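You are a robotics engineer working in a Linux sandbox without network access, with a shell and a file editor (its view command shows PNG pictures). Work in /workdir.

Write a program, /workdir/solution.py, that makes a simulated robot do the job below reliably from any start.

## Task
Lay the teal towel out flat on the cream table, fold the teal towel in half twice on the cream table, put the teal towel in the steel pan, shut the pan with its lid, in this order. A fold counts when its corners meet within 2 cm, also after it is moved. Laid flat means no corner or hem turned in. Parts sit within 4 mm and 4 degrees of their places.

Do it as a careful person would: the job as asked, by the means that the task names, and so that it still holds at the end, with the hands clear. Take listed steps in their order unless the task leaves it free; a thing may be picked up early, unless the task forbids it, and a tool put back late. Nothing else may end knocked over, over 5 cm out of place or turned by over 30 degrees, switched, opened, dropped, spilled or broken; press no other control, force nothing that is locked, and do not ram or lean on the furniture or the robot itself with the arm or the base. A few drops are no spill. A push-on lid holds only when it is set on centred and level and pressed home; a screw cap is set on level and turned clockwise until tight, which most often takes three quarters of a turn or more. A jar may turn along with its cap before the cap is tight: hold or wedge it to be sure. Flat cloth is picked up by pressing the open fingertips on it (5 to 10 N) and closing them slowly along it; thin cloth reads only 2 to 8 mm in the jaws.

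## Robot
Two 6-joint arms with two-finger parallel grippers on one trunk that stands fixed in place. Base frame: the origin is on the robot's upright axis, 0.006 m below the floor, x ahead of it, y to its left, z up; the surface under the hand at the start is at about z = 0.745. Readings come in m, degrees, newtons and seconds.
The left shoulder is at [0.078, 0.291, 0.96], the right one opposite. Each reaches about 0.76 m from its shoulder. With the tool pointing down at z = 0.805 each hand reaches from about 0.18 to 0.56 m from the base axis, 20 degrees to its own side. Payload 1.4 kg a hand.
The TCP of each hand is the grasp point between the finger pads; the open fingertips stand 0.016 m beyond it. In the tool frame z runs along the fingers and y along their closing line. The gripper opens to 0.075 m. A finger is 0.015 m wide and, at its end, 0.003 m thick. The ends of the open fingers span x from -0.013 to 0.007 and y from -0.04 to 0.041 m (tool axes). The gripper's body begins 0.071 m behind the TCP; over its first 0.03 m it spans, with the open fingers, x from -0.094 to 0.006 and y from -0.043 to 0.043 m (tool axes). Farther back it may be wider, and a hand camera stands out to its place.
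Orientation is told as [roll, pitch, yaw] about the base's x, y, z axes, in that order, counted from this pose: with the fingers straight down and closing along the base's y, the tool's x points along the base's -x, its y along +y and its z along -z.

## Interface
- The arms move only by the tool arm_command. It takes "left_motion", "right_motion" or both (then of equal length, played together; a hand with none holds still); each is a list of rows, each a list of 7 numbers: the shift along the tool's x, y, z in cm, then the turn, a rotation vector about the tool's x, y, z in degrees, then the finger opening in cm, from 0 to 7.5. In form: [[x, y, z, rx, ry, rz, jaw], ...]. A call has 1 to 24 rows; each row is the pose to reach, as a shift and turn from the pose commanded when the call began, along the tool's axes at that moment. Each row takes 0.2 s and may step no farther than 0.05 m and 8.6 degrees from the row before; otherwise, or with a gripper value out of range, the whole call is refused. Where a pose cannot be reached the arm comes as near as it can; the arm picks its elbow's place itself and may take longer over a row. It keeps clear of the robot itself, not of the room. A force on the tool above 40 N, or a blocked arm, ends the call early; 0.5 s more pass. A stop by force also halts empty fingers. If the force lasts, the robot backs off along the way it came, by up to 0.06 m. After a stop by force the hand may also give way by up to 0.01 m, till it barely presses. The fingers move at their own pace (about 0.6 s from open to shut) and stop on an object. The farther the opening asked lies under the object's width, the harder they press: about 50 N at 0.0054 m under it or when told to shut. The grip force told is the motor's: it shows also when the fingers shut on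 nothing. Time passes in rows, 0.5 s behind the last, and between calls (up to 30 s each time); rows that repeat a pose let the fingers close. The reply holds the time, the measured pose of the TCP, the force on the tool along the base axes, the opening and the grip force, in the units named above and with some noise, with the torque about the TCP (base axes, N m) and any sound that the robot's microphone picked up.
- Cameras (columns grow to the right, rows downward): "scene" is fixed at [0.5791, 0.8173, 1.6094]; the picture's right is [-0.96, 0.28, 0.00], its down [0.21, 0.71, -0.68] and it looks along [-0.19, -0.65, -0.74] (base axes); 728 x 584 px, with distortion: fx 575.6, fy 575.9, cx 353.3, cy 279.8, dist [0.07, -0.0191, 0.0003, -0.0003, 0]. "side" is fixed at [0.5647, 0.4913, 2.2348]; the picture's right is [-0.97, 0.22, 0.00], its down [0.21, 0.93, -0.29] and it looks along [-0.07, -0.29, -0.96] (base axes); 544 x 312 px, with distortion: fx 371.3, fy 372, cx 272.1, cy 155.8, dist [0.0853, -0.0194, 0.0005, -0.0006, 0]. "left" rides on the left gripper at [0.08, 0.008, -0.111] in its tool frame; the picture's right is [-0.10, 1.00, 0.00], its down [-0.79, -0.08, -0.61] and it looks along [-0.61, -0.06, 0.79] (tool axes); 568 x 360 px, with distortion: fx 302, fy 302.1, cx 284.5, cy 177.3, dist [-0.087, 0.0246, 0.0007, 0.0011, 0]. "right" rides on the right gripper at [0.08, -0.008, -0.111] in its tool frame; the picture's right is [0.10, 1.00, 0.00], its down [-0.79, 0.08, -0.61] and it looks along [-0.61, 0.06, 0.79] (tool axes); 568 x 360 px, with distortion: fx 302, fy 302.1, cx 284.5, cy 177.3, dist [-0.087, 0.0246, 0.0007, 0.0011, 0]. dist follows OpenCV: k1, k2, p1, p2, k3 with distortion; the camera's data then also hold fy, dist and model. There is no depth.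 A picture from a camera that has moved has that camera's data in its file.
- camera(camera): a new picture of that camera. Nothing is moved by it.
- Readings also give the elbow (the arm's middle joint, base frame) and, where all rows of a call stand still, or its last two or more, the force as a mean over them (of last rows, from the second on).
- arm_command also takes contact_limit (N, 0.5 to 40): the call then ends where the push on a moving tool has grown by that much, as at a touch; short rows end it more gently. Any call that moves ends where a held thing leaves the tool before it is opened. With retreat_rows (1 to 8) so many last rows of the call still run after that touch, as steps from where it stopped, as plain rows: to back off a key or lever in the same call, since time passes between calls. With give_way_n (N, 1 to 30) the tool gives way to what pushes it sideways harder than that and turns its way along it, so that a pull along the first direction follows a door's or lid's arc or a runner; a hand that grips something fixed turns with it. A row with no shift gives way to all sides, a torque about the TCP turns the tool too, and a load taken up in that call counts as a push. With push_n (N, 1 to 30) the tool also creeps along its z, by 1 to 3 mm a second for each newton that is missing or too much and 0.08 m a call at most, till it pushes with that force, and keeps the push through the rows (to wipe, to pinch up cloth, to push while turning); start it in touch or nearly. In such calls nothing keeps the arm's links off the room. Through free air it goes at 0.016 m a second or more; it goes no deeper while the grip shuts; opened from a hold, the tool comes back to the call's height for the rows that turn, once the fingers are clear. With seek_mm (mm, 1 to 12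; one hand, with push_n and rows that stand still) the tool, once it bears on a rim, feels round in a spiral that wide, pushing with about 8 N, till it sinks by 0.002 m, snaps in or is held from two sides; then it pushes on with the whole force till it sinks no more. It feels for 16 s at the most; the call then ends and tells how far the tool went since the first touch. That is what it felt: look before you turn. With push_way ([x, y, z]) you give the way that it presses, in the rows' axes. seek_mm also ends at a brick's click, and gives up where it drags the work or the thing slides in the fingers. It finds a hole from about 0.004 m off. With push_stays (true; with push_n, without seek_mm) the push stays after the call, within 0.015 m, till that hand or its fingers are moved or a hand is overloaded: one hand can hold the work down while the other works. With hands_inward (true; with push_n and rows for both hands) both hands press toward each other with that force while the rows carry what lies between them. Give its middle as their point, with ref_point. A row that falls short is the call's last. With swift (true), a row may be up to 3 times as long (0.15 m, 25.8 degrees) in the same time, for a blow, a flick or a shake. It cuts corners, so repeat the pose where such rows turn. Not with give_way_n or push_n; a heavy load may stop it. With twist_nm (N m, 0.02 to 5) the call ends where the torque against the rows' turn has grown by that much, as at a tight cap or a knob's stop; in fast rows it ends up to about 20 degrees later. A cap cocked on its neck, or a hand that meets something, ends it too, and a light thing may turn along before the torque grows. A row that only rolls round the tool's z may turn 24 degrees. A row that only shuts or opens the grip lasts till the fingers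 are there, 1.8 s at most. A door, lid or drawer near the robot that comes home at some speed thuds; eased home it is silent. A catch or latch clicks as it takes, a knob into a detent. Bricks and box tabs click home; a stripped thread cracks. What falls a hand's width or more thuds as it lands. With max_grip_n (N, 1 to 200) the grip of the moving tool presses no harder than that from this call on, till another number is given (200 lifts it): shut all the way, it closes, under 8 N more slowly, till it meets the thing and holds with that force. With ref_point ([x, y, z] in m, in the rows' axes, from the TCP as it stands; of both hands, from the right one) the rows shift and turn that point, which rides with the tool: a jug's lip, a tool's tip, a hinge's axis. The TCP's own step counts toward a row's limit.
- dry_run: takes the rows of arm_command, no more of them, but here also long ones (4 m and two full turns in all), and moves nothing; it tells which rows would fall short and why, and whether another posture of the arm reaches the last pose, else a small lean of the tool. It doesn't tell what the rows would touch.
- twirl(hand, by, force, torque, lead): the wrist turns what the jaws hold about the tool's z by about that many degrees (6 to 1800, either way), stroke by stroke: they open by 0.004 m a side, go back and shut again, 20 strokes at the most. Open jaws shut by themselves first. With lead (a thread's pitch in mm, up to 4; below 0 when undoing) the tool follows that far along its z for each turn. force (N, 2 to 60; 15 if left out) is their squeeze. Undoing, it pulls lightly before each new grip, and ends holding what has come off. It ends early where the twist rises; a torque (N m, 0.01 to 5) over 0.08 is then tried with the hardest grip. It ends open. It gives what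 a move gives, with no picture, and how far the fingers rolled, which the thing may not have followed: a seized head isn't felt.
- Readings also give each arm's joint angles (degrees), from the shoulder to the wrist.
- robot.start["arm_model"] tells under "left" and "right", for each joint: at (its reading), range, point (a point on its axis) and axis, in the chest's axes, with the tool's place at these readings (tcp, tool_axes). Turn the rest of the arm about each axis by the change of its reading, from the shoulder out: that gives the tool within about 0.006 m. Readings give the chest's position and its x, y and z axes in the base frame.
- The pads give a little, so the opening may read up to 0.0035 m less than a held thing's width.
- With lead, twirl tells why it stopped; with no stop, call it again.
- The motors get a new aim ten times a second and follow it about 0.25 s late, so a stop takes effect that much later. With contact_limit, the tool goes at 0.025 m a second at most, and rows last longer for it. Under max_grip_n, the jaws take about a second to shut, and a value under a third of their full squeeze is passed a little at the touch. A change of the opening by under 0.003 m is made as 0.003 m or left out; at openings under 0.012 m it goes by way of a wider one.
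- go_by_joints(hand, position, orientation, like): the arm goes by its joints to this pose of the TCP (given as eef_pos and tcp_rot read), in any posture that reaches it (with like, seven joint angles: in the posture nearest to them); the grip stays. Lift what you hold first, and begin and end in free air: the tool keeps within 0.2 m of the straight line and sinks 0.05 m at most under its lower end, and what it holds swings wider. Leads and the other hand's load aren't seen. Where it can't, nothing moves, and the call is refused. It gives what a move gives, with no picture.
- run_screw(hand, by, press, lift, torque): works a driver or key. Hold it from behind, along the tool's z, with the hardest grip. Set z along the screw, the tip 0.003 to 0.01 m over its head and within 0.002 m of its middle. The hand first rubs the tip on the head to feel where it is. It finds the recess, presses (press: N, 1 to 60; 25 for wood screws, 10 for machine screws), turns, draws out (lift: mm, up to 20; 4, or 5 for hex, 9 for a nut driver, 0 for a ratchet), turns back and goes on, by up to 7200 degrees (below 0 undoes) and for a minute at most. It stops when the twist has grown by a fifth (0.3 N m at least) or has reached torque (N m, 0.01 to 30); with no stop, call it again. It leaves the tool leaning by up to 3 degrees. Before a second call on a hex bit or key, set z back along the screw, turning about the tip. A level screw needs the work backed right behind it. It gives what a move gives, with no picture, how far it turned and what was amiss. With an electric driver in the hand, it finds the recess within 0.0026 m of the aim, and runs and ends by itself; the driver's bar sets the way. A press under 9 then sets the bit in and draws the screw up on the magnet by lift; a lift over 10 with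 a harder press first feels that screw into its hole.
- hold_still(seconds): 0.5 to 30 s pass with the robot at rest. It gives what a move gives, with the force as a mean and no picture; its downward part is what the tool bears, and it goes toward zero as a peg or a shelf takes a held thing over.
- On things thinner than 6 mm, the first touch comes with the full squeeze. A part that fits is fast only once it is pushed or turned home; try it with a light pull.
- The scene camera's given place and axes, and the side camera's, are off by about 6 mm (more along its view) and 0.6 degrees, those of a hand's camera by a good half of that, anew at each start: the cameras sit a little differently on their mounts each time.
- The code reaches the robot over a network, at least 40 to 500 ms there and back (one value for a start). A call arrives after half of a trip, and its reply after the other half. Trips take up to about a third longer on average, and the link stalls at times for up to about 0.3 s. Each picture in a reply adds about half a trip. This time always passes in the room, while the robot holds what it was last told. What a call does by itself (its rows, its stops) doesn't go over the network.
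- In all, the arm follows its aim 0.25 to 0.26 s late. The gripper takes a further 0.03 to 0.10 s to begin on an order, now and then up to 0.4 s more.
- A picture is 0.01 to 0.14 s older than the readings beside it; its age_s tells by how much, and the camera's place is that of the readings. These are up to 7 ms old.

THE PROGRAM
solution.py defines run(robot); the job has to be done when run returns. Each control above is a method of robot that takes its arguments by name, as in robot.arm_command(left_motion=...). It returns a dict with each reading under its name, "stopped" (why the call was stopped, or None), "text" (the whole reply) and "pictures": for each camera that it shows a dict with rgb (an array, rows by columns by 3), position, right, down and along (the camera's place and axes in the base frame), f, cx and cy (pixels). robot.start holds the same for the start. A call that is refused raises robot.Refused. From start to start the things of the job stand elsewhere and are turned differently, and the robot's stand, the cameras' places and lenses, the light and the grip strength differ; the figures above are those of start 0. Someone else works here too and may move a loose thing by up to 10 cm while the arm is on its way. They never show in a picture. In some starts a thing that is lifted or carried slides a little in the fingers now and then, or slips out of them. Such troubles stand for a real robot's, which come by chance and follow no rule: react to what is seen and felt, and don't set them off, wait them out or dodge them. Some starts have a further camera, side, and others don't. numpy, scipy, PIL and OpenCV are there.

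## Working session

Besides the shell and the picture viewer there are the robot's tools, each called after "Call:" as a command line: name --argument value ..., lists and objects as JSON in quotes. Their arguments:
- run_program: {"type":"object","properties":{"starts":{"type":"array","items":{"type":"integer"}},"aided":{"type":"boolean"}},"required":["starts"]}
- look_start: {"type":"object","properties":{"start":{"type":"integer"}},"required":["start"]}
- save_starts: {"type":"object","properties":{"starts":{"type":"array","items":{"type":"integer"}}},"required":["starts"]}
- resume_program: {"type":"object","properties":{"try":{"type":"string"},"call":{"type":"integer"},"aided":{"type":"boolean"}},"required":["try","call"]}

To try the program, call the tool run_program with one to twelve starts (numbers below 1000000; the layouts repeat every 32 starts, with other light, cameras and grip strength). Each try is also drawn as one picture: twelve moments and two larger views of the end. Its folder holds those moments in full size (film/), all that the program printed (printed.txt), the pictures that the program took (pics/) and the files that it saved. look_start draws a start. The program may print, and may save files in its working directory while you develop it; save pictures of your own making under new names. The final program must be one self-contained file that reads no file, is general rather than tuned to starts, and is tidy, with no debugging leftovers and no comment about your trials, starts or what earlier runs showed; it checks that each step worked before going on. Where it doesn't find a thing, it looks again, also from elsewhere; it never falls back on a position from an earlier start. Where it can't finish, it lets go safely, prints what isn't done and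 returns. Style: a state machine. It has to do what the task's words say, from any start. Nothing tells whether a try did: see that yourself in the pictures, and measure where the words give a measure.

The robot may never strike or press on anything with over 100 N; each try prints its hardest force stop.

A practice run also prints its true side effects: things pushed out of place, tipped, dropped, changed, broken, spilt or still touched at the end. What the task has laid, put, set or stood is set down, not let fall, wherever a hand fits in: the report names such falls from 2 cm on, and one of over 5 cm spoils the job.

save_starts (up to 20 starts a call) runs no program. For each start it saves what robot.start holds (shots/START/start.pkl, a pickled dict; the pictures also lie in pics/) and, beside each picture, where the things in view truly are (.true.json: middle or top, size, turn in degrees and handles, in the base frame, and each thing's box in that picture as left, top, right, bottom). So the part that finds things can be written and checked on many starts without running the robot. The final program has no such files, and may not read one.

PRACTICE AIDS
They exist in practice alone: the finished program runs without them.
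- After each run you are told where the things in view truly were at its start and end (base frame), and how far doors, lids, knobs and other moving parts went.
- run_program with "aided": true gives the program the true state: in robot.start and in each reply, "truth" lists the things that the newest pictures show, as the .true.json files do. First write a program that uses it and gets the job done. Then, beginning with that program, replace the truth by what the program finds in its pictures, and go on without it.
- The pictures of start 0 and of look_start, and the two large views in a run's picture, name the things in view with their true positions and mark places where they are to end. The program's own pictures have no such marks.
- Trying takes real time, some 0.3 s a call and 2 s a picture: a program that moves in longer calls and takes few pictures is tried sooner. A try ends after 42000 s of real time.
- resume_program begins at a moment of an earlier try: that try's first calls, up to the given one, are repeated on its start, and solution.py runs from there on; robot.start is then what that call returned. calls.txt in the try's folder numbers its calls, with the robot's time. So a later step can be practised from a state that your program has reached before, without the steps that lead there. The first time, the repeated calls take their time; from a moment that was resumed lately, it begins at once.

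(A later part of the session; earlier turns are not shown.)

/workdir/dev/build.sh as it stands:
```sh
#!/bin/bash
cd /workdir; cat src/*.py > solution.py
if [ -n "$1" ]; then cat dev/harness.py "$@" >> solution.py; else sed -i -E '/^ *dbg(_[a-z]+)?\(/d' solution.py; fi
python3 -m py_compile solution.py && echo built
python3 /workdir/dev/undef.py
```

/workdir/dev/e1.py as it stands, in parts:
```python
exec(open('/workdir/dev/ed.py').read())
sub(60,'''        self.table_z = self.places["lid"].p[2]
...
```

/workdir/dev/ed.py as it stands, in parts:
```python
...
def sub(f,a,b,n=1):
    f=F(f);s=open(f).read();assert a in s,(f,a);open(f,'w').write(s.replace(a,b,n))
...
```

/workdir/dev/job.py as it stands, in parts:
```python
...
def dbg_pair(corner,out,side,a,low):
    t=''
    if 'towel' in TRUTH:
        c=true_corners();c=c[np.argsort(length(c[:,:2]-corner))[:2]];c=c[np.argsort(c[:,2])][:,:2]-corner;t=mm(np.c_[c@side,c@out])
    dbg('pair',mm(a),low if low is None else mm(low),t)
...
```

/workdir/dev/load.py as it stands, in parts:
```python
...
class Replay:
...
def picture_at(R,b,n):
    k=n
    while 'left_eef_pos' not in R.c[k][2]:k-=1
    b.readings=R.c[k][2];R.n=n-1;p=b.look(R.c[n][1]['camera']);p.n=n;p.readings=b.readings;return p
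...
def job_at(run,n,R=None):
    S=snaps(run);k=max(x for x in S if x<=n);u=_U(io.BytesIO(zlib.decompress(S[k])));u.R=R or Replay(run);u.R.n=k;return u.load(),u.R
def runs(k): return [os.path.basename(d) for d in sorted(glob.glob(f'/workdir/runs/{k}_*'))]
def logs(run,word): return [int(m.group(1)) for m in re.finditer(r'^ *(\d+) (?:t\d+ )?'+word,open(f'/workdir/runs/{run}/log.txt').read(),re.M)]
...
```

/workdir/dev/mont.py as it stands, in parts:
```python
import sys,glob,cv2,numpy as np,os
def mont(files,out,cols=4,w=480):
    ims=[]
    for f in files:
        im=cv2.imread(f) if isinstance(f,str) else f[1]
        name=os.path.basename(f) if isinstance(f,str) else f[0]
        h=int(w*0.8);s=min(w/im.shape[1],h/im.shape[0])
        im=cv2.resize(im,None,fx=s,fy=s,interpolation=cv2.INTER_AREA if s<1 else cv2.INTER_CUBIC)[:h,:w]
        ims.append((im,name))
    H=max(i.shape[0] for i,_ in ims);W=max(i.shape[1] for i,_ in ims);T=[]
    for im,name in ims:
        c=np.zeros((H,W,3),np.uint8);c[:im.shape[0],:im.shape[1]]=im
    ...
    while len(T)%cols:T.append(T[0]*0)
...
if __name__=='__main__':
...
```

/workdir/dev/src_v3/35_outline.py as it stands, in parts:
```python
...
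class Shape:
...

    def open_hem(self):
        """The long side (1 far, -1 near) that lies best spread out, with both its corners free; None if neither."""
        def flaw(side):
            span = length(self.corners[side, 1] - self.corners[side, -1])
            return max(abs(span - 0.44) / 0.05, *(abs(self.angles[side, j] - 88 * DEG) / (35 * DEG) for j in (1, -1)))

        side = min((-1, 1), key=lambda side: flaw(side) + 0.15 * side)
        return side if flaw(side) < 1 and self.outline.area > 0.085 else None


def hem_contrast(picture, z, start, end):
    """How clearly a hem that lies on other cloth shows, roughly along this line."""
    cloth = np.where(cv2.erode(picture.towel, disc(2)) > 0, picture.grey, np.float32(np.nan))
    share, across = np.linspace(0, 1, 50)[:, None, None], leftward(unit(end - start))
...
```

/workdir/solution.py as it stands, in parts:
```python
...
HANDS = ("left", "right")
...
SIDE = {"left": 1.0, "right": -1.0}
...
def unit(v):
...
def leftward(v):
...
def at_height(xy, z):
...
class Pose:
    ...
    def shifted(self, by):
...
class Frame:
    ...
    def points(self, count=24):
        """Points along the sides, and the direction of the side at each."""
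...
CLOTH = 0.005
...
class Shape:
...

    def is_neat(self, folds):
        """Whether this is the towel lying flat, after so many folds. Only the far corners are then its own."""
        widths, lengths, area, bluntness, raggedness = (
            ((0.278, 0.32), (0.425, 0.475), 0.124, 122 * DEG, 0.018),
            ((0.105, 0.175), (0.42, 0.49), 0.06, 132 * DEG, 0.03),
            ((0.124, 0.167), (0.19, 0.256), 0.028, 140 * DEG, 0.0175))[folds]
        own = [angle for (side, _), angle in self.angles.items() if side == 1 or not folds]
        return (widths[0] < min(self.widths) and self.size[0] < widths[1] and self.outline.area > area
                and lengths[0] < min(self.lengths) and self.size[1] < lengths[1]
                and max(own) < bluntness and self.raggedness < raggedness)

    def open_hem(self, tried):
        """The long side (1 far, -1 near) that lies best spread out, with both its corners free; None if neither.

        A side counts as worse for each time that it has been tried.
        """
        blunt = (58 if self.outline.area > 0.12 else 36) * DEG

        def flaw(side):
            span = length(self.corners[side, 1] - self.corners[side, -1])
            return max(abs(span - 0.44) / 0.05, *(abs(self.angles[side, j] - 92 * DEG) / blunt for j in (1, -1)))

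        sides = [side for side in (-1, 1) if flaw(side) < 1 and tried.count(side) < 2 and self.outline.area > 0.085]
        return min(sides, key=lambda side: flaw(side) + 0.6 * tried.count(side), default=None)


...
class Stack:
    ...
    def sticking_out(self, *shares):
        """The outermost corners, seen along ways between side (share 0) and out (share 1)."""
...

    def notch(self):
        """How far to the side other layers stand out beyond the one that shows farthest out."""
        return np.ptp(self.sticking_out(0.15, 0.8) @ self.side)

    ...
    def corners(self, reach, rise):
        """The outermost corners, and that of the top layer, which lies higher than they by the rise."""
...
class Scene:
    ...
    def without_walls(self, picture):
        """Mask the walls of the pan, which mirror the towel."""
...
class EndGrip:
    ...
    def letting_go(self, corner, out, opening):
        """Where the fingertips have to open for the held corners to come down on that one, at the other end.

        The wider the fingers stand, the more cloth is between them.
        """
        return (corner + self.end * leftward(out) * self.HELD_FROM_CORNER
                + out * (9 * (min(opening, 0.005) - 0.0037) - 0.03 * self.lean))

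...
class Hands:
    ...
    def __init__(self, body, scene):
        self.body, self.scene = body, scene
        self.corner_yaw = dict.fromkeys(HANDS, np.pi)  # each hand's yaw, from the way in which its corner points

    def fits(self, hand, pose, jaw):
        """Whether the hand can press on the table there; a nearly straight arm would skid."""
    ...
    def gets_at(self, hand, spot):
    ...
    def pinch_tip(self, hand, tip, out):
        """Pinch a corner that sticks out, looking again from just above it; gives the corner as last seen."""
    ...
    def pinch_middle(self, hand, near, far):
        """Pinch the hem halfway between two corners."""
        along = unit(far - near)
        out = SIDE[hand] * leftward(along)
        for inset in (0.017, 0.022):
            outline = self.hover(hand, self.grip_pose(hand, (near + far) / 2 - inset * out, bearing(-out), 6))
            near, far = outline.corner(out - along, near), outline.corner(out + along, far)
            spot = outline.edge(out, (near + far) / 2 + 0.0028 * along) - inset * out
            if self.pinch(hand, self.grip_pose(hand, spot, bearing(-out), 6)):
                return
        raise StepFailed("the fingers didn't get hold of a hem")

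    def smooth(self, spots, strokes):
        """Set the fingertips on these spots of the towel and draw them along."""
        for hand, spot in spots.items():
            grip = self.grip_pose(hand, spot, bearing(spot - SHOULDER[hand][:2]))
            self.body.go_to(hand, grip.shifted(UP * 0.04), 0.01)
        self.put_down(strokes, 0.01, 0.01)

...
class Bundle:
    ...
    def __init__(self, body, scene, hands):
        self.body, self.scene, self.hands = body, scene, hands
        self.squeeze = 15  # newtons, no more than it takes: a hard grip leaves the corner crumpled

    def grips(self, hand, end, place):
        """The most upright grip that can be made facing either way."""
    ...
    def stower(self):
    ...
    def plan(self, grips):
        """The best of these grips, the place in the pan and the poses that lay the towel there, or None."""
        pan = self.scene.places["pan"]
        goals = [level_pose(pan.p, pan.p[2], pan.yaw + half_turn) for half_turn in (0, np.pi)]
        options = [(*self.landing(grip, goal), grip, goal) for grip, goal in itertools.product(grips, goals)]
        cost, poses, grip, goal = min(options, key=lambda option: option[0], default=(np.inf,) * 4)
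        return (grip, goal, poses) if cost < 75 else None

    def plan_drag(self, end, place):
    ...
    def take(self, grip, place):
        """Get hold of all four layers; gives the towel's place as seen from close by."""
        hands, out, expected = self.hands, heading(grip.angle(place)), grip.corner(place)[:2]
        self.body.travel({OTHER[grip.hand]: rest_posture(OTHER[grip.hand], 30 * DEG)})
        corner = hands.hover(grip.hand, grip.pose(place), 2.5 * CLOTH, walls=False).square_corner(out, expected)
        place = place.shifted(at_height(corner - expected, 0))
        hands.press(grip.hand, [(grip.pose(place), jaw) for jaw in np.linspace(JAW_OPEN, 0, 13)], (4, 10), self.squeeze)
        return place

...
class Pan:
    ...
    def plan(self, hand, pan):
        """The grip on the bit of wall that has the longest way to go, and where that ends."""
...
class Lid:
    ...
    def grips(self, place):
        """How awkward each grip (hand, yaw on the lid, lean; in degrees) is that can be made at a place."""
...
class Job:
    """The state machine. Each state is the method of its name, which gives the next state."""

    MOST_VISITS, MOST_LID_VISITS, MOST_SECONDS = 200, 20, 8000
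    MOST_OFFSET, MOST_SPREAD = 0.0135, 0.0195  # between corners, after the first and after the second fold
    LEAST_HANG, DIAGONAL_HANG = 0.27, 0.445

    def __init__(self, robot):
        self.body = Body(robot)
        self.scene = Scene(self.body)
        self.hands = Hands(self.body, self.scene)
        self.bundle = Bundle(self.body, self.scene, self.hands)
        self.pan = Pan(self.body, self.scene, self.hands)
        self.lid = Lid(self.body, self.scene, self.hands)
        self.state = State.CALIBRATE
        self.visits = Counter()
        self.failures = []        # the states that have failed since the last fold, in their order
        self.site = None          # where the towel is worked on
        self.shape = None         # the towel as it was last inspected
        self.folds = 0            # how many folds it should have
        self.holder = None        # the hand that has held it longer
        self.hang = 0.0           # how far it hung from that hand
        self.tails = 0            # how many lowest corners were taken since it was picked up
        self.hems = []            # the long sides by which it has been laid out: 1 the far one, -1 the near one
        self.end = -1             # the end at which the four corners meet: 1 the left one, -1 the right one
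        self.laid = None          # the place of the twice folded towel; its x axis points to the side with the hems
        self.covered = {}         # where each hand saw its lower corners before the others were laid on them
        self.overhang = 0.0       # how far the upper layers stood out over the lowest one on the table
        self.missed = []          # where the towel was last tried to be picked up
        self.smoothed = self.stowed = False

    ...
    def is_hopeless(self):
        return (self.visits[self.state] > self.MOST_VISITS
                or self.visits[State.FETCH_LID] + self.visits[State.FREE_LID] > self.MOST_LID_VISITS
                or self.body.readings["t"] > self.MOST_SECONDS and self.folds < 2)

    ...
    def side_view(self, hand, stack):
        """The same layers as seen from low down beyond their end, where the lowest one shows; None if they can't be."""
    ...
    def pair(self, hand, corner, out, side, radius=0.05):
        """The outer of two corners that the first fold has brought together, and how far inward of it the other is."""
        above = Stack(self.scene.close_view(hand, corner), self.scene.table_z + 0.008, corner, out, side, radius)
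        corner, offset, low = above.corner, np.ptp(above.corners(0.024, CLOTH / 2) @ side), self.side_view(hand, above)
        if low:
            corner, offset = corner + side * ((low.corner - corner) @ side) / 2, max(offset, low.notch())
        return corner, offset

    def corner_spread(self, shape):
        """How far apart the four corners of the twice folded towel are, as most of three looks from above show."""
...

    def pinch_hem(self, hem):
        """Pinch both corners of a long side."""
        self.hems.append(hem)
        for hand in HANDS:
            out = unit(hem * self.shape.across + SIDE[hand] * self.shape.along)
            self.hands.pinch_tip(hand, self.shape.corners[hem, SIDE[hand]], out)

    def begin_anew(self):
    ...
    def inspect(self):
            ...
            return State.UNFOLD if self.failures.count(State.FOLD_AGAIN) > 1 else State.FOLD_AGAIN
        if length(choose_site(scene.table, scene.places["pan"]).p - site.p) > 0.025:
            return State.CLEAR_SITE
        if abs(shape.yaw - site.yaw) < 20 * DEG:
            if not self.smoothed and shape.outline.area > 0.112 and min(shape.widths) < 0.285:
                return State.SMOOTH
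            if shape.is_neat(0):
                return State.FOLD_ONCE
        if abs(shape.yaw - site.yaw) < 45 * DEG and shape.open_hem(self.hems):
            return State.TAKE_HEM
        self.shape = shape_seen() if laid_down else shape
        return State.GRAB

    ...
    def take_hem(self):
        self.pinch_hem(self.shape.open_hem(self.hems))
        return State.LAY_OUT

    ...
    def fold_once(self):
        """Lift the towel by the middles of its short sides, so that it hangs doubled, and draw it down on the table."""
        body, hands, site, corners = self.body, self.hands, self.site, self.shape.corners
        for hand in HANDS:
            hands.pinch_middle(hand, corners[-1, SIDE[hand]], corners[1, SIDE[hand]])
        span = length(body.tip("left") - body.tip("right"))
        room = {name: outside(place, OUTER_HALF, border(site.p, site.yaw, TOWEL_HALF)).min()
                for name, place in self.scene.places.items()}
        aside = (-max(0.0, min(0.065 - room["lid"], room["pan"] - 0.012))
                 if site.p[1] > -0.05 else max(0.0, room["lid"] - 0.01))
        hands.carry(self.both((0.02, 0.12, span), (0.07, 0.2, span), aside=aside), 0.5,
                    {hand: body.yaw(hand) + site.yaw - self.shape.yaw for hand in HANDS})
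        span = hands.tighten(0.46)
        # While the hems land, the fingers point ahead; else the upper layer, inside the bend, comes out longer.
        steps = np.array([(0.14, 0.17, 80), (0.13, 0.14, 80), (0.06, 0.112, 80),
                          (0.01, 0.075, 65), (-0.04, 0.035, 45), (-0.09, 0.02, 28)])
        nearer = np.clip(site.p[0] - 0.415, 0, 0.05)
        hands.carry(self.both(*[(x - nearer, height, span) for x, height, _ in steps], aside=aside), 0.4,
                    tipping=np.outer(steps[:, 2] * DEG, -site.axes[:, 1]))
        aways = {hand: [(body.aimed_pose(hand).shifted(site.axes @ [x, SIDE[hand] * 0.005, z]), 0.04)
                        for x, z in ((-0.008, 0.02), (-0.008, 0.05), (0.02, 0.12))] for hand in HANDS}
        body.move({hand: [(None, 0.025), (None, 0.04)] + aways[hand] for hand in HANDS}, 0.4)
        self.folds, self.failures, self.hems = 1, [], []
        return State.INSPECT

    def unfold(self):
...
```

```bash
cd /workdir && cat dev/ed.py && cat > dev/e.py <<'E'
exec(open('/workdir/dev/ed.py').read())
sub(70,"+ out * (9 * (min(opening, 0.005) - 0.0037) - 0.03 * self.lean))","+ out * (9 * (min(opening, 0.005) - 0.004) - 0.02 * self.lean))")
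sub(70,"""  # each hand's yaw, from the way in which its corner points
""","""  # each hand's yaw, from the way in which its corner points
        self.past_middle = dict.fromkeys(HANDS, 0.0028)  # how far beyond the middle of a short side each one pinches it
""")
sub(70,"(near + far) / 2 + 0.0028 * along)","(near + far) / 2 + self.past_middle[hand] * along)")
sub(70,"""    def smooth(self, spots, strokes):""",'''    def correct_middle(self, hand, excess):
        """The first fold left the upper layer longer by that much; take a part of it away if it is made again."""
        self.past_middle[hand] = np.clip(self.past_middle[hand] + 0.1 * excess, -0.002, 0.0075)

    def smooth(self, spots, strokes):''')
sub(37,'''    def notch(self):
        """How far to the side other layers stand out beyond the one that shows farthest out."""
        return np.ptp(self.sticking_out(0.15, 0.8) @ self.side)''','''    def notch(self, share=0.8):
        """How far to the side other layers stand out beyond the one that shows farthest out."""
        return np.ptp(self.sticking_out(0.15, share) @ self.side)''')
sub(80,'''        corner, offset, low = above.corner, np.ptp(above.corners(0.024, CLOTH / 2) @ side), self.side_view(hand, above)
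        dbg_pair(above.corner, out, side, offset, low and low.notch())
        if low:
            corner, offset = corner + side * ((low.corner - corner) @ side) / 2, max(offset, low.notch())
        return corner, offset
''','''        top, *outer = above.corners(0.024, CLOTH / 2) @ side
        corner, overhang, low = above.corner, 0.0, self.side_view(hand, above)
        if low:
            corner, overhang = corner + side * ((low.corner - corner) @ side) / 2, low.notch(0.6)
        dbg_pair(above.corner, out, side, top - max(outer), overhang)
        self.hands.correct_middle(hand, overhang if overhang > 0.004 else top - max(outer))
        dbg("past", hand, self.hands.past_middle[hand])
        return corner, max(np.ptp([top, *outer]), overhang)
''')
sub(72,"""leaves the corner crumpled
""","""leaves the corner crumpled
        self.last_facing = 0
""")
sub(72,'''        """The best of these grips, the place in the pan and the poses that lay the towel there, or None."""
''','''        """The best of these grips, the place in the pan and the poses that lay the towel there, or None.

        If the towel has to be taken once more, the hand prefers to face the other way.
        """
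''')
sub(72,'''        cost, poses, grip, goal = min(options, key=lambda option: option[0], default=(np.inf,) * 4)
        return (grip, goal, poses) if cost < 75 else None
''','''        options.sort(key=lambda option: option[0] + 25 * (option[2].facing == self.last_facing))
        return next(((grip, goal, poses) for cost, poses, grip, goal in options if cost < 75), None)
''')
sub(72,'''        place = place.shifted(at_height(corner - expected, 0))
''','''        place, self.last_facing = place.shifted(at_height(corner - expected, 0)), grip.facing
''')
sub(35,'''    def open_hem(self, tried):
        """The long side (1 far, -1 near) that lies best spread out, with both its corners free; None if neither.
''','''    def open_hem(self, sides, tried):
        """Which of these long sides (1 far, -1 near) lies best spread out, with both its corners free; None if none.
''')
sub(35,"sides = [side for side in (-1, 1) if","sides = [side for side in sides if")
sub(35,'''    def is_neat(self, folds):''','''    def outward(self, side, end):
        """The way in which that corner points."""
        return unit(side * self.across + end * self.along)

    def is_neat(self, folds):''')
sub(80,'''    def pinch_hem(self, hem):
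        """Pinch both corners of a long side."""
        self.hems.append(hem)
        for hand in HANDS:
            out = unit(hem * self.shape.across + SIDE[hand] * self.shape.along)
            self.hands.pinch_tip(hand, self.shape.corners[hem, SIDE[hand]], out)
''','''    def open_hem(self):
        """The long side by which the towel can be laid out anew, or None."""
        shape = self.shape
        far_too = all(self.hands.gets_at(hand, shape.corners[1, SIDE[hand]] - 0.04 * shape.outward(1, SIDE[hand]))
                      for hand in HANDS)
        return shape.open_hem((-1, 1) if far_too else (-1,), self.hems)

    def pinch_hem(self, hem):
        """Pinch both corners of a long side."""
        self.hems.append(hem)
        for hand in HANDS:
            self.hands.pinch_tip(hand, self.shape.corners[hem, SIDE[hand]], self.shape.outward(hem, SIDE[hand]))
''')
sub(80,"and shape.open_hem(self.hems):","and self.open_hem():")
sub(80,"self.pinch_hem(self.shape.open_hem(self.hems))","self.pinch_hem(self.open_hem())")
sub(80,'''    MOST_VISITS, MOST_LID_VISITS, MOST_SECONDS = 200, 20, 8000
''','''    MOST_VISITS, MOST_LID_VISITS = 300, 20
    MOST_SECONDS, MOST_SPREADING_SECONDS = 12000, 3600  # for the towel in all, and for getting it flat once
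''')
sub(80,'''        self.folds = 0            # how many folds it should have
''','''        self.folds = 0            # how many folds it should have
        self.deadline = self.body.readings["t"] + self.MOST_SPREADING_SECONDS
''')
sub(80,'''self.body.readings["t"] > self.MOST_SECONDS and self.folds < 2)''','''self.body.readings["t"] > self.deadline and not self.folds)''')
sub(80,'''        self.folds, self.failures, self.hems = 1, [], []
''','''        self.folds, self.failures, self.hems = 1, [], []
        self.deadline = min(body.readings["t"] + self.MOST_SPREADING_SECONDS, self.MOST_SECONDS)
''')
E
python3 dev/e.py && python3 dev/wrap.py; dev/build.sh; diff dev/solution_124.py solution.py
```

```text
import glob
def F(k): return glob.glob(f'/workdir/src/{k}_*.py')[0] if isinstance(k,int) or k=='00' else '/workdir/'+k
def sub(f,a,b,n=1):
    f=F(f);s=open(f).read();assert a in s,(f,a);open(f,'w').write(s.replace(a,b,n))
def put(f,head,new):
    """replace the def/class that starts with head by new"""
    f=F(f);L=open(f).read().split('\n');k=[i for i,l in enumerate(L) if l.lstrip().startswith(head)];assert len(k)==1,(head,k);i=k[0];ind=len(L[i])-len(L[i].lstrip());j=i+1
    while j<len(L) and (not L[j].strip() or len(L[j])-len(L[j].lstrip())>ind): j+=1
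    while not L[j-1].strip(): j-=1
    open(f,'w').write('\n'.join(L[:i]+new.strip('\n').split('\n')+L[j:]) if new else '\n'.join(L[:i-1]+L[j:]))
def add(f,new): open(F(f),'a').write(new)
built
undefined set() set() unused set()
678a679,682
>     def outward(self, side, end):
>         """The way in which that corner points."""
>         return unit(side * self.across + end * self.along)
> 
690,691c694,695
<     def open_hem(self, tried):
<         """The long side (1 far, -1 near) that lies best spread out, with both its corners free; None if neither.
---
>     def open_hem(self, sides, tried):
>         """Which of these long sides (1 far, -1 near) lies best spread out, with both its corners free; None if none.
701c705
<         sides = [side for side in (-1, 1) if flaw(side) < 1 and tried.count(side) < 2 and self.outline.area > 0.085]
---
>         sides = [side for side in sides if flaw(side) < 1 and tried.count(side) < 2 and self.outline.area > 0.085]
759c763
<     def notch(self):
---
>     def notch(self, share=0.8):
761c765
<         return np.ptp(self.sticking_out(0.15, 0.8) @ self.side)
---
>         return np.ptp(self.sticking_out(0.15, share) @ self.side)
1412c1416
<                 + out * (9 * (min(opening, 0.005) - 0.0037) - 0.03 * self.lean))
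---
>                 + out * (9 * (min(opening, 0.005) - 0.004) - 0.02 * self.lean))
1428a1433
>         self.past_middle = dict.fromkeys(HANDS, 0.0028)  # how far beyond the middle of a short side each one pinches it
1617c1622
<             spot = outline.edge(out, (near + far) / 2 + 0.0028 * along) - inset * out
---
>             spot = outline.edge(out, (near + far) / 2 + self.past_middle[hand] * along) - inset * out
1621a1627,1630
>     def correct_middle(self, hand, excess):
>         """The first fold left the upper layer longer by that much; take a part of it away if it is made again."""
>         self.past_middle[hand] = np.clip(self.past_middle[hand] + 0.1 * excess, -0.002, 0.0075)
> 
1704a1714
>         self.last_facing = 0
1733c1743,1746
<         """The best of these grips, the place in the pan and the poses that lay the towel there, or None."""
---
>         """The best of these grips, the place in the pan and the poses that lay the towel there, or None.
> 
>         If the towel has to be taken once more, the hand prefers to face the other way.
>         """
1737,1738c1750,1751
<         cost, poses, grip, goal = min(options, key=lambda option: option[0], default=(np.inf,) * 4)
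<         return (grip, goal, poses) if cost < 75 else None
---
>         options.sort(key=lambda option: option[0] + 25 * (option[2].facing == self.last_facing))
>         return next(((grip, goal, poses) for cost, poses, grip, goal in options if cost < 75), None)
1762c1775
<         place = place.shifted(at_height(corner - expected, 0))
---
>         place, self.last_facing = place.shifted(at_height(corner - expected, 0)), grip.facing
2220c2233,2234
<     MOST_VISITS, MOST_LID_VISITS, MOST_SECONDS = 200, 20, 8000
---
>     MOST_VISITS, MOST_LID_VISITS = 300, 20
>     MOST_SECONDS, MOST_SPREADING_SECONDS = 12000, 3600  # for the towel in all, and for getting it flat once
2236a2251
>         self.deadline = self.body.readings["t"] + self.MOST_SPREADING_SECONDS
2268c2283
<                 or self.body.readings["t"] > self.MOST_SECONDS and self.folds < 2)
---
>                 or self.body.readings["t"] > self.deadline and not self.folds)
2295c2310,2311
<         corner, offset, low = above.corner, np.ptp(above.corners(0.024, CLOTH / 2) @ side), self.side_view(hand, above)
---
>         top, *outer = above.corners(0.024, CLOTH / 2) @ side
>         corner, overhang, low = above.corner, 0.0, self.side_view(hand, above)
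2297,2298c2313,2315
<             corner, offset = corner + side * ((low.corner - corner) @ side) / 2, max(offset, low.notch())
<         return corner, offset
---
>             corner, overhang = corner + side * ((low.corner - corner) @ side) / 2, low.notch(0.6)
>         self.hands.correct_middle(hand, overhang if overhang > 0.004 else top - max(outer))
>         return corner, max(np.ptp([top, *outer]), overhang)
2325a2343,2349
>     def open_hem(self):
>         """The long side by which the towel can be laid out anew, or None."""
>         shape = self.shape
>         far_too = all(self.hands.gets_at(hand, shape.corners[1, SIDE[hand]] - 0.04 * shape.outward(1, SIDE[hand]))
>                       for hand in HANDS)
>         return shape.open_hem((-1, 1) if far_too else (-1,), self.hems)
> 
2330,2331c2354
<             out = unit(hem * self.shape.across + SIDE[hand] * self.shape.along)
<             self.hands.pinch_tip(hand, self.shape.corners[hem, SIDE[hand]], out)
---
>             self.hands.pinch_tip(hand, self.shape.corners[hem, SIDE[hand]], self.shape.outward(hem, SIDE[hand]))
2405c2428
<         if abs(shape.yaw - site.yaw) < 45 * DEG and shape.open_hem(self.hems):
---
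>         if abs(shape.yaw - site.yaw) < 45 * DEG and self.open_hem():
2532c2555
<         self.pinch_hem(self.shape.open_hem(self.hems))
---
>         self.pinch_hem(self.open_hem())
2584a2608
>         self.deadline = min(body.readings["t"] + self.MOST_SPREADING_SECONDS, self.MOST_SECONDS)
```

```bash
cd /workdir && cat > dev/t150.py <<'E'
exec(open('/workdir/dev/load.py').read())
dbg_pair=lambda *a:None
def fix(job):
    job.hands.past_middle=dict.fromkeys(HANDS,0.0028);job.bundle.last_facing=0;return job
for run in runs(123)+runs(122)[:3]:
    T=open(f'runs/{run}/log.txt').read();R=None;s=run
    for m in list(re.finditer(r'(\d+) pair (\d+) (\d+) (\[.*\])',T))[:2]:
        n=int(m[1]);job,R=job_at(run,n,R);fix(job);b=job.body
        cams=[j for j in range(n-6,n+1) if R.c[j][0]=='camera'][-2:]
        P=[job.scene.without_walls(picture_at(R,b,j)) for j in cams];hand=P[0].name;end=int(SIDE[hand]);c=job.shape.corners
        out=unit(c[1,end]-c[1,-end]);side=-end*leftward(out)
        C=np.array(R.truth['towel']['own_corners']);C=C[np.argsort(-C[:,:2]@out+3*C[:,2])[:2]];C=C[np.argsort(C[:,2])]
        job.scene.close_view=lambda *a:P[0];job.scene.low_view=lambda *a:P[1]
        _,off=job.pair(hand,C[:,:2].mean(0),out,side)
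        s+=f" | {hand[0]} true {1000*(C[1,:2]-C[0,:2])@side:+.0f} off {1000*off:.0f} past {1000*job.hands.past_middle[hand]:.1f}"
        job.scene.low_view=lambda *a:None;job.pair(hand,C[:,:2].mean(0),out,side)
    for n in logs(run,'TAKE_HEM')[:2]:
        job,_=job_at(run,n,R=type('R',(),{})());s+=f" | hem {job.shape.open_hem((-1,1),job.hems)}>{job.open_hem()}"
    for n in logs(run,'stow Corner')[:1]:
        job,_=job_at(run,n,R=type('R',(),{})());B=fix(job).bundle
        for _ in range(3):
            g=B.plan(B.grips(B.stower(),job.end,job.laid))[0];B.last_facing=g.facing;assert B.plan([g]);s+=f" f{g.facing}l{g.lean}"
        assert B.plan([]) is None
    print(s,flush=True)
R=Replay(runs(123)[0]);j=Job(R);print(j.deadline,j.is_hopeless())
E
timeout 560 python3 dev/t150.py; grep -n "dbg\|open(\|truth" solution.py | head; awk 'length>120' solution.py | wc -l; python3 -c "import ast;ast.parse(open('solution.py').read())"
```

```text
123_start105
123_start137
123_start2
123_start5
123_start52
123_start85
123_start9
122_start105
122_start137
122_start14
3600.0 False
0
```

```bash
cd /workdir && sed -i 's/for run in runs(123)+runs(122)\[:3\]:/for run in runs(119)+runs(120):/' dev/t150.py && timeout 560 python3 dev/t150.py
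```

```text
119_start100 | l true +2 off 2 past 2.7 | r true +5 off 6 past 3.4 | hem 1>1
119_start101 | l true -1 off 2 past 2.9 | r true +8 off 2 past 2.6
119_start205 | r true +11 off 13 past 4.1 f-1l-5 f-1l-5 f-1l-5
119_start212 | r true -3 off 3 past 2.5 | l true +7 off 7 past 3.5 f1l0 f1l0 f1l0
119_start73 | r true -8 off 4 past 2.4 | l true +5 off 6 past 3.3 | hem 1>1 f1l0 f1l0 f1l0
119_start85 | hem -1>-1
119_start89 | r true +13 off 14 past 4.2 | r true -7 off 6 past 2.3 f-1l-10 f-1l-10 f-1l-10
119_start95 | l true +3 off 11 past 3.3 | r true +8 off 7 past 3.5 f-1l0 f1l0 f-1l0
119_start96 | l true -10 off 10 past 1.8 | r true -5 off 3 past 2.5 | hem -1>-1 f-1l-15 f1l0 f-1l-15
119_start97 | l true +7 off 7 past 3.5 | r true -4 off 2 past 2.6 f-1l-10 f1l0 f-1l-10
119_start98 | l true +9 off 8 past 3.6 | l true +6 off 8 past 3.6 f1l0 f1l0 f1l0
119_start99 | l true +2 off 2 past 2.9 | r true -3 off 2 past 2.8 | hem -1>-1 f-1l-10 f1l0 f-1l-10
120_start102 | l true -9 off 9 past 1.9 | r true +10 off 9 past 3.7 | hem -1>-1 | hem 1>1 f-1l0 f1l0 f-1l0
120_start103 | l true +3 off 4 past 2.9 | r true +6 off 6 past 3.4 | hem -1>-1 | hem 1>None
120_start104 | l true +6 off 7 past 3.5 | r true +3 off 4 past 2.9 f-1l-5 f1l0 f-1l-5
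120_start105 | r true -0 off 1 past 2.7 | l true +0 off 1 past 2.7 | hem -1>-1 | hem 1>1 f1l0 f1l0 f1l0
120_start106 | l true +9 off 9 past 3.4 | l true -11 off 7 past 2.1 | hem 1>1 | hem 1>1
120_start107 | l true +1 off 2 past 2.7 | l true +3 off 4 past 2.4 | hem 1>1 | hem -1>-1
120_start108 | l true +7 off 7 past 3.5 | r true +6 off 7 past 3.5 f-1l-10 f1l0 f-1l-10
120_start205 | r true +6 off 5 past 3.3 f-1l-5 f-1l-5 f-1l-5
120_start213 | l true +2 off 2 past 2.6 | l true -5 off 4 past 2.4 | hem -1>-1
120_start73 | r true -0 off 2 past 2.7 | l true +2 off 4 past 2.8 f1l0 f1l0 f1l0
120_start85 | l true -22 off 20 past 0.8 | l true +8 off 8 past 3.6 | hem 1>1 | hem -1>-1
120_start89 | r true +1 off 2 past 2.7 | r true -16 off 17 past 1.3 | hem -1>-1 | hem 1>1 f-1l-5 f-1l-5 f-1l-5
3600.0 False
```

```bash
cd /workdir && sed -n 1,26p solution.py && grep -n "#" solution.py | cut -c1-170 && grep -n -i "trial\|start[0-9 ]\|earlier\|debug\|todo" solution.py | cut -c1-150 | head -30
```

```text
"""Spread a towel, fold it twice, lay it in a pan and shut the pan with its lid.

The job is a state machine (class Job, at the end). Every state looks before it acts, and the
state after it checks the result. Lengths are in metres, in the base frame; angles are in
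radians unless a name or a comment says degrees.
"""
import itertools
from collections import Counter
from contextlib import suppress
from dataclasses import dataclass
from enum import Enum, auto
from functools import cached_property

import cv2
import numpy as np
from scipy import ndimage
from scipy.optimize import least_squares
from scipy.spatial.transform import Rotation

HANDS = ("left", "right")
OTHER = {"left": "right", "right": "left"}
SIDE = {"left": 1.0, "right": -1.0}
DEG = np.pi / 180
UP = np.array([0.0, 0.0, 1.0])


27:# ---------------------------------------------------------------- geometry
133:# ---------------------------------------------------------------- the robot's build
143:# A posture: swing of the arm, shoulder, elbow, wrist pitch, wrist sway, roll.
146:# Balls (x, y, z, radius) that fill the hand, in the tool's axes.
227:# ---------------------------------------------------------------- pictures
321:# ---------------------------------------------------------------- finding the lid and the pan
342:# Boxes that fill the things: the lid's glass and knob, and the pan's four walls.
527:# ---------------------------------------------------------------- finding the table and a place to work
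591:# ---------------------------------------------------------------- finding the towel
735:# ---------------------------------------------------------------- measuring a fold
792:# ---------------------------------------------------------------- self-calibration
884:# ---------------------------------------------------------------- moving the arms
890:# The joints after the swing, for an arm that is drawn in and looks ahead.
1127:# ---------------------------------------------------------------- what is known of the table
1382:# ---------------------------------------------------------------- handling cloth
1403:    # How far beyond the edge the outer finger is, and the opening: a narrow one, so that no hump gets into it.
1428:    FIRM, THICK = 0.0022, 0.0068  # openings: of a sure pinch, of a wad
1432:        self.corner_yaw = dict.fromkeys(HANDS, np.pi)  # each hand's yaw, from the way in which its corner points
1433:        self.past_middle = dict.fromkeys(HANDS, 0.0028)  # how far beyond the middle of a short side each one pinches it
1666:# ---------------------------------------------------------------- handling the twice folded towel
1676:    facing: int  # 1 if the hand faces the way in which the corner points, else -1
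1677:    lean: float  # degrees
1703:    # The fingertips on their way down to a place: across, along, height, and their twist in degrees.
1704:    # The towel trails in over the rim, and the last pull goes across; else a corner would stay tucked under.
1713:        self.squeeze = 15  # newtons, no more than it takes: a hard grip leaves the corner crumpled
1808:# ---------------------------------------------------------------- handling the pan
1820:    FAR = 0.58  # from the nearer shoulder
1880:# ---------------------------------------------------------------- handling the lid
1896:    SHORT = 0.016  # how far from its seat the lid is first set on the pan
1900:        self.held = None        # the lid's pose in the hand
1901:        self.taken_from = None  # where it lay when it was picked up
1902:        self.parkings = 0       # how often in a row it has been moved aside
2196:# ---------------------------------------------------------------- the job
2198:NOTHING_TO_MEASURE = (ValueError, IndexError, cv2.error)  # raised where a picture lacks what is measured in it
2234:    MOST_SECONDS, MOST_SPREADING_SECONDS = 12000, 3600  # for the towel in all, and for getting it flat once
2235:    MOST_OFFSET, MOST_SPREAD = 0.0135, 0.0195  # between corners, after the first and after the second fold
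2247:        self.failures = []        # the states that have failed since the last fold, in their order
2248:        self.site = None          # where the towel is worked on
2249:        self.shape = None         # the towel as it was last inspected
2250:        self.folds = 0            # how many folds it should have
2252:        self.holder = None        # the hand that has held it longer
2253:        self.hang = 0.0           # how far it hung from that hand
2254:        self.tails = 0            # how many lowest corners were taken since it was picked up
2255:        self.hems = []            # the long sides by which it has been laid out: 1 the far one, -1 the near one
2256:        self.end = -1             # the end at which the four corners meet: 1 the left one, -1 the right one
2257:        self.laid = None          # the place of the twice folded towel; its x axis points to the side with the hems
2258:        self.covered = {}         # where each hand saw its lower corners before the others were laid on them
2259:        self.overhang = 0.0       # how far the upper layers stood out over the lowest one on the table
2260:        self.missed = []          # where the towel was last tried to be picked up
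2275:    # ---- helpers
2331:        # The walls hide the tip of a corner that touches them, and bar the view under a top layer that covers all.
2373:    # ---- states: getting ready
2433:    # ---- states: spreading the towel
2583:    # ---- states: folding
2598:        # While the hems land, the fingers point ahead; else the upper layer, inside the bend, comes out longer.
2664:        # The last of the way goes by this hand's own camera, which errs as its fingers do.
2683:    # ---- states: the pan
2722:        if not shape.is_neat(2) or shape.size[1] > 0.243:  # a layer that has slipped sticks out a little
2773:    # ---- states: when something went wrong
729:        strip = sample(cloth, picture.project(at_height(start + share * (end - start) + aside * across, z)), np.nan)
1028:                end = start if pose is None else self.as_read(hand, pose)
2035:        start = body.aimed_pose(hand) @ self.held
2136:        start = seat @ level_pose((0, -way * self.SHORT), 0, 0)
2467:        start = self.scene.handy_spot(start, {hand: 0.6, other: 0.46})
2469:            end = self.scene.handy_spot(start + 0.37 * unit(end - start), {hand: 0.58}, clear_of=())
2472:                     + [at_height(start + 0.13 * way, site.p[2] + z) for z in (0.36, 0.57)]},
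2479:        path = np.column_stack([start + travel[:, None] * way, site.p[2] + heights])
2483:            return self.outline([self.scene.view(other, start + 0.08 * way, 0.33)], CLOTH, whole=True).tip(-way)
2654:        hands.carry_end(grip, [(start, 0.025, angle, grip.TILT), (start + out * 0.04, 0.02, angle, grip.TILT),
2655:                               (0.7 * start + 0.3 * top + out * 0.03, 0.11, angle, 20), (top, 0.21, angle, 0)], 0.5)
```

```bash
cd /workdir && cat src/74_pan.py && sed -n 1,255p src/60_world.py
```

```text
# ---------------------------------------------------------------- handling the pan

def room_by_deck(place):
    """How far the rim of the pan or the lid is from the robot's deck, seen from above; below zero if under it."""
    deck = level_pose(DECK.mean(axis=0), 0, 0)
    return outside(deck, np.ptp(DECK, axis=0)[:2] / 2, border(place.p, place.yaw, OUTER_HALF)).min()


class Pan:
    """Drawing the pan a little way if its lid can't be set on where it stands."""

    MOST_SHIFT, MOST_TWIST, MOST_PULLS = 0.04, 24 * DEG, 3
    FAR = 0.58  # from the nearer shoulder
    WALL_SPOTS = ([level_pose((x, y), 0.038, np.pi / 2) for x in (-0.1115, 0.1115)
                   for y in (-0.11, -0.06, 0, 0.06, 0.11)]
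                  + [level_pose((x, y), 0.038, 0) for x in (-0.075, 0, 0.075) for y in (-0.1465, 0.1465)])

    def __init__(self, body, scene, hands):
        self.body, self.scene, self.hands = body, scene, hands
        self.goal = None
        self.pulls = 0

    def distance(self, place):
        return length((place.p - SHOULDER[self.scene.nearer_hand(place.p)])[:2])

    def is_under_deck(self):
        return room_by_deck(self.scene.places["pan"]) < -0.012

    def wants_pull(self):
        pan = self.scene.places["pan"]
        if self.pulls >= self.MOST_PULLS or self.goal and length(pan.p - self.goal.p) < 0.018:
            return False
        return self.is_under_deck() or self.distance(pan) > self.FAR

    def choose_goal(self, pan):
        def cost(place):
            return (max(0.0, 0.025 - room_by_deck(place)) + max(0.0, self.distance(place) - self.FAR + self.MOST_SHIFT)
                    + 0.1 * length(place.p - pan.p) + 0.01 * abs(wrap(place.yaw - pan.yaw)))

        moves = itertools.product(np.linspace(0, self.MOST_SHIFT, 4),
                                  np.arange(0, 360, 15) * DEG, np.linspace(-1, 1, 13))
        return min((level_pose(pan.p[:2] + way * heading(angle), pan.p[2], pan.yaw + share * self.MOST_TWIST)
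                    for way, angle, share in moves), key=cost)

    def plan(self, hand, pan):
        """The grip on the bit of wall that has the longest way to go, and where that ends."""
        pan = level_pose(pan.p, pan.p[2], self.goal.yaw + wrap(pan.yaw - self.goal.yaw, np.pi))
        pulls = [[tip_pose((place @ spot).p, tool_axes((place @ spot).yaw + flip)) for place in (pan, self.goal)]
                 for spot in self.WALL_SPOTS for flip in (0, np.pi)]
        pulls = [ends for ends in pulls
                 if all(self.body.reaches(hand, pose.shifted(UP * rise)) for pose in ends for rise in (0, 0.05))]
        if not pulls:
            raise StepFailed("the pan is out of reach")
        return max(pulls, key=lambda ends: length(ends[1].p - ends[0].p) - 0.01 * length(ends[0].p - SHOULDER[hand]))

    def pull(self):
        body, pan, jaw = self.body, self.scene.places["pan"], 0.03
        hand = self.scene.nearer_hand(pan.p)
        self.goal, self.pulls = self.goal or self.choose_goal(pan), self.pulls + 1
        start, end = self.plan(hand, pan)
        body.go_to(hand, start.shifted(0.07 * UP), jaw)
        body.sink(hand, start, jaw, (0.05, 0.035, 0.015, 0.0))
        body.play({hand: [(None, 0.012), (None, 0.0), (None, 0.0)]}, max_grip_n=50)
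        dbg("wall", body.opening(hand), mm(start.p), mm(end.p - start.p))
        if (body.holds(hand)
            and body.play({hand: [(start.towards(end, share), None) for share in np.linspace(0.05, 1, 20)]})):
            if length(body.pose(hand).p - end.p) < 0.025:
                body.sink(hand, end, None, (0.0, 0.0, 0.0))
                self.scene.places["pan"] = self.goal
        body.play({hand: [(body.pose(hand), None)]}, 0.3)
        self.hands.release(hand, np.zeros(2), ((0, 0), (0, 0), (0, 0.05)), jaw)


# ---------------------------------------------------------------- what is known of the table

class Scene:
    """The table, the lid and the pan, and the looks that keep their places up to date."""

    SURE, LIKELY = 0.7, 0.5

    def __init__(self, body):
        self.body = body
        self.table_z = 0.74
        self.places = {}
        self.table = None

    def clear_view(self, points):
        """Draw the arms in so that the scene camera sees these points."""
        camera = self.body.lenses["scene"].told.p
        goals = {}
        for hand in HANDS:
            def cost(swing):
                balls = arm_balls(hand, rest_posture(hand, swing))
                gaps = segment_distance(balls[:, None, :3], points[None], camera) - balls[:, 3:]
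                return np.mean(gaps.min(axis=0) < 0.02) + 0.03 * abs(swing - 15 * DEG)

            goals[hand] = rest_posture(hand, min(np.arange(-30, 121, 15) * DEG, key=cost))
        self.body.travel(goals, JAW_OPEN)

    def sighting(self, hand, target, axes, distance):
        """The pose from which the hand's camera has the target between the open fingertips."""
        lens = self.body.calibration.mount(hand).p
        return Pose(target - axes @ (lens + distance * unit(np.array([0.008, 0, FINGERTIP]) - lens)), axes)

    def viewpoints(self, hand, target, distances):
        """Postures in free air from which a hand sees the target."""
        slants = np.array([-24, -12, 0, 12, 24]) * DEG
        poses = (self.sighting(hand, target, turn([aside, -ahead, 0]) @ tool_axes(yaw * DEG), distance)
                 for yaw, ahead, aside, distance in itertools.product(range(-140, 141, 20), slants, slants, distances))
        postures = (posture_for(hand, pose) for pose in poses
                    if pose.p[2] > self.table_z + 0.13 and pose.p[0] < 0.62 and self.body.reaches(hand, pose, 7 * DEG))
        return [posture for posture in postures if posture[2] < 132 * DEG]

    def view(self, hand, target, distance, slant=0.0):
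        """A picture of a place on the table from above; slant is the level part of the unit vector to the camera."""
        body, target, other = self.body, at_height(target, self.table_z), OTHER[hand]
        options = [q for q in self.viewpoints(hand, target, (distance, 1.25 * distance))
                   if body.has_room(hand, forward(hand, q)[0])]
        now = {name: body.posture(name) for name in HANDS}

        def crowded(posture):
            return arms_gap({**now, hand: posture}) < 0.05

        def cost(posture):
            sight = (forward(hand, posture)[0] @ body.calibration.mount(hand)).p - target
            return (length(unit(sight)[:2] - slant) + length(sight) + 0.12 * length(posture - now[hand])
                    + max(0.0, abs(posture[4]) - 20 * DEG) + (2 if body.holds(other) else 0.25) * crowded(posture))

        if options:
            best = min(options, key=cost)
            if crowded(best) and not body.holds(other):
                body.travel({other: rest_posture(other, 15 * DEG)})
            body.travel({hand: best}, JAW_OPEN)
        return body.look(hand)

    def low_view(self, hand, target, out):
        """A picture of an edge of the towel from the side out, as flat as there is room for; None if there is none."""
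        body, target = self.body, at_height(target, self.table_z)
        for lean, distance in itertools.product((28, 22, 16, 10), (0.225, 0.26)):
            pose = self.sighting(hand, target, tool_axes(bearing(-out), lean * DEG), distance)
            way = [pose.shifted(UP * 0.08), pose]
            if (self.gap_to_things(pose, JAW_OPEN) > 0.015
                    and all(body.reaches(hand, p) and body.has_room(hand, p) for p in way)):
                for step in way:
                    body.go_to(hand, step, JAW_OPEN)
                picture = body.look(hand)
                body.go_to(hand, way[0])
                return self.without_walls(picture)
        return None

    def close_view(self, hand, target, slant=0.0):
        return self.without_walls(self.view(hand, target, 0.29, slant))

    def without_walls(self, picture):
        """Mask the walls of the pan, which mirror the towel."""
        before, picture.hidden = picture.hidden, np.zeros_like(picture.hidden)
        for wall in SOLIDS["pan"]:
            picture.hide_hull(self.places["pan"].to_base(box_corners(wall + [[-0.003], [0.003]])))
        picture.towel[picture.hidden > 0] = 0
        picture.hidden |= before
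        return picture

    def gap_to_things(self, pose, jaw, names=("lid", "pan")):
        """How far a hand at this pose is from the lid and from the pan."""
        balls = np.vstack([HAND_BALLS[:2] + [0, side * jaw / 2, 0, -0.004] for side in (1, -1)] + [HAND_BALLS[2:]])
        return min((box_gap(place.from_base(pose.to_base(balls[:, :3])), balls[:, 3], box)
                    for name, place in self.places.items() if name in names for box in SOLIDS[name]), default=np.inf)

    def room_at(self, points, names=("lid", "pan")):
        """How far each point is from the table's edge, the lid and the pan."""
        to_things = [outside(self.places[name], OUTER_HALF, points) for name in names]
        return np.min([-outside(self.table, TABLE_HALF, points), *to_things], axis=0)

    def handy_spot(self, spot, reaches, clear_of=("lid", "pan")):
        """A place near that spot on the table, clear of the robot and within these distances of its shoulders."""
        grid = plan_grid(spot, 0, 0.2, 0.01).reshape(-1, 2)
        lacks = [length(grid - SHOULDER[hand][:2]) - reach for hand, reach in reaches.items()]
        lacks += [2 * (0.05 - self.room_at(grid, clear_of)), 2 * (0.27 - grid[:, 0])]
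        return grid[(length(grid - spot[:2]) + 3 * np.maximum(lacks, 0).sum(axis=0)).argmin()]

    def floor(self, spot):
        """The height of what a towel lies on there."""
        return self.table_z + SOLIDS["lid"][0, 1, 2] * (outside(self.places["lid"], OUTER_HALF, spot) < 0)

    def tour(self, hand, targets):
        """Pictures of each target from postures as unlike as can be."""
        chosen = []
        away = rest_posture(OTHER[hand], 70 * DEG)
        for target, count in targets:
            options = [q for q in self.viewpoints(hand, target, (0.36, 0.46, 0.6))
                       if arms_gap({hand: q, OTHER[hand]: away}) > 0.04]
            for _ in range(count if options else 0):
                chosen.append(max(options,
                                  key=lambda q: min([length((q - c) * [1, 1, 1, 1, 1.5, 1]) for c in chosen] + [2])
                                  - 3 * length(forward(hand, q)[0].p - target)))
        pictures = []
        while chosen:
            chosen.sort(key=lambda q: -np.abs(q - self.body.posture(hand)).max())
            try:
                self.body.travel({hand: chosen.pop(), OTHER[hand]: away}, JAW_OPEN)
            except StepFailed:
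                self.body.draw_in(hand)
            pictures.append(self.body.look(hand))
        return pictures

    def search(self):
        """Find the lid and the pan roughly, anywhere on the table."""
        area = at_height(plan_grid((0.42, 0), 0, 0.6, 0.1)[:, 3:10].reshape(-1, 2), self.table_z)
        self.clear_view(area)
        found = {}
        pictures = [self.body.look("scene")]
        for swing in (-35, 0, 35, 70, None):
            for picture, name in itertools.product(pictures, FRAMES):
                score, place = search_frame(picture, name, self.table_z,
                                            avoid=found["lid"][1] if name == "pan" and "lid" in found else None)
                if score > found.get(name, (0.45,))[0]:
                    found[name] = (score, place)
            if swing is None or len(found) == 2 and min(score for score, _ in found.values()) > 0.55:
                break
            self.body.travel({hand: rest_posture(hand, swing * DEG) for hand in HANDS})
            pictures = [self.body.look(hand) for hand in HANDS]
        if len(found) < 2:
            raise StepFailed("the lid or the pan wasn't found")
        self.places = {name: place for name, (_, place) in found.items()}

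    def calibrate(self):
        """Look at the lid and the pan with every camera, and fit one true frame to it all."""
        self.search()
        pictures = [self.body.look("scene")]
        for hand in HANDS:
            near, far = sorted((place.p for place in self.places.values()), key=lambda p: length(p - SHOULDER[hand]))
            pictures += self.tour(hand, [(far, 3), (near, 4)])
        self.fit_to(pictures)
        self.table = find_table(pictures, self.places)

    def camera_fixes(self, name, pictures, known, doubt):
        """Place a thing by the first of the known cameras that sees it well, and then all cameras by the thing."""
        showing = [p for p in pictures if p.name == "scene" or length(p.project(self.places[name].p) - p.middle) < 150]
        for picture in sorted(showing, key=lambda p: length((p.camera.p - self.places[name].p)[:2])):
            if picture.name in known and self.locate(name, [picture]):
                break
        return [fix_camera(p, name, self.places[name], doubt if p.name in known else 8) for p in showing]

    def fit_to(self, pictures):
        """First by the lid, which is hard to mistake, then by both things."""
        fixes, misfits = [], []
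        for names, doubt in ((["lid"], 8), (FRAMES, 4), (FRAMES, 1.5)):
            known = {fix.picture.name for fix in fixes} | {"scene"}
            fixes = [fix for name in names for fix in self.camera_fixes(name, pictures, known, doubt) if fix]
            if fixes:
                self.places, misfits = self.body.calibration.fit(fixes, self.places, pictures)
                self.table_z = self.places["lid"].p[2]
        agreeing = Counter(fix.picture.name for fix, misfit in zip(fixes, misfits) if misfit < 5)
        if min(agreeing[hand] for hand in HANDS) < 2:
            raise StepFailed("the cameras don't agree")

    def nearer_hand(self, point):
        return min(HANDS, key=lambda hand: length((point[:2] - SHOULDER[hand][:2])))

    def locate(self, name, pictures):
        """Bring a thing's place up to date; False if the pictures don't show it near its last place."""
        known = self.places[name]
        place, share = refine_place(pictures, name, known)
        if share < self.SURE or length(place.p - known.p) > 0.01:
            other = next(self.places[key] for key in FRAMES if key != name)
            for picture in pictures:
                score, rough = search_frame(picture, name, self.table_z, known.p, 0.36, avoid=other)
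                if rough is not None:
                    anew, agreeing = refine_place(pictures, name, rough, (9, 5, 3))
                    if agreeing > share + (-0.05 if score > 0.62 else 0.1):
                        place, share = anew, agreeing
        if share > self.LIKELY:
            self.places[name] = place
        return share > self.LIKELY

    def has_moved(self, name):
        """Whether the scene camera shows a thing at another place than its last."""
        known = self.places[name]
        self.locate(name, [self.body.look("scene")])
        if (length(self.places[name].p - known.p) < 0.015
            and abs(wrap(self.places[name].yaw - known.yaw, np.pi)) < 4 * DEG):
            self.places[name] = known
        return self.places[name] is not known

    def find(self, name):
        """Look at a thing from close by and, if it isn't there, search for it."""
        for distance in (0.4, 0.55, 0.45):
            centre = self.places[name].p
            if self.locate(name, [self.view(self.nearer_hand(centre), centre, distance)]):
                return self.places[name]
            if distance > 0.5:
                self.search()
        raise StepFailed(f"the {name} wasn't found")

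    def showing_towel(self, pictures):
        """These pictures and, until one shows the towel, more: of the pan, then of the rest of the table."""
        for spot in [self.places["pan"].p, *(np.array([0.4, y]) for y in (0.0, -0.3, 0.3, -0.55, 0.55))]:
            with suppress(StepFailed):
                Outline(pictures, self.table_z, self.table.p, 0.65)
                break
            pictures = pictures + [self.view(self.nearer_hand(spot), spot, 0.45)]
        return pictures

    def survey(self, pictures, height, centre, beside):
        """The towel's outline, with further looks at the parts that these pictures don't show."""
        for _ in range(4):
            outline = Outline(pictures, self.table_z + height, centre, 0.65, True, beside)
            if len(outline.cut_off) < 12:
                break
            spot = outline.cut_off[length(outline.cut_off - outline.cells.mean(axis=0)).argmax()]
            pictures = pictures + [self.view(self.nearer_hand(spot), spot, 0.38)]
        return outline

    def overview(self, centre):
        """A picture of the table with the arms out of the way; things that were moved are found anew."""
        around = plan_grid(centre, 0, 0.28, 0.07).reshape(-1, 2)
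        rims = [border(place.p, place.yaw, OUTER_HALF)[::5] for place in self.places.values()]
        self.clear_view(at_height(np.vstack([around] + rims), self.table_z))
        picture = self.body.look("scene")
        for name in FRAMES:
            if not self.locate(name, [picture]):
                centre = self.places[name].p
                self.locate(name, [self.view(self.nearer_hand(centre), centre, 0.45)])
        for wall in SOLIDS["pan"]:
            picture.hide_hull(self.places["pan"].to_base(box_corners(wall)))
        return picture
```

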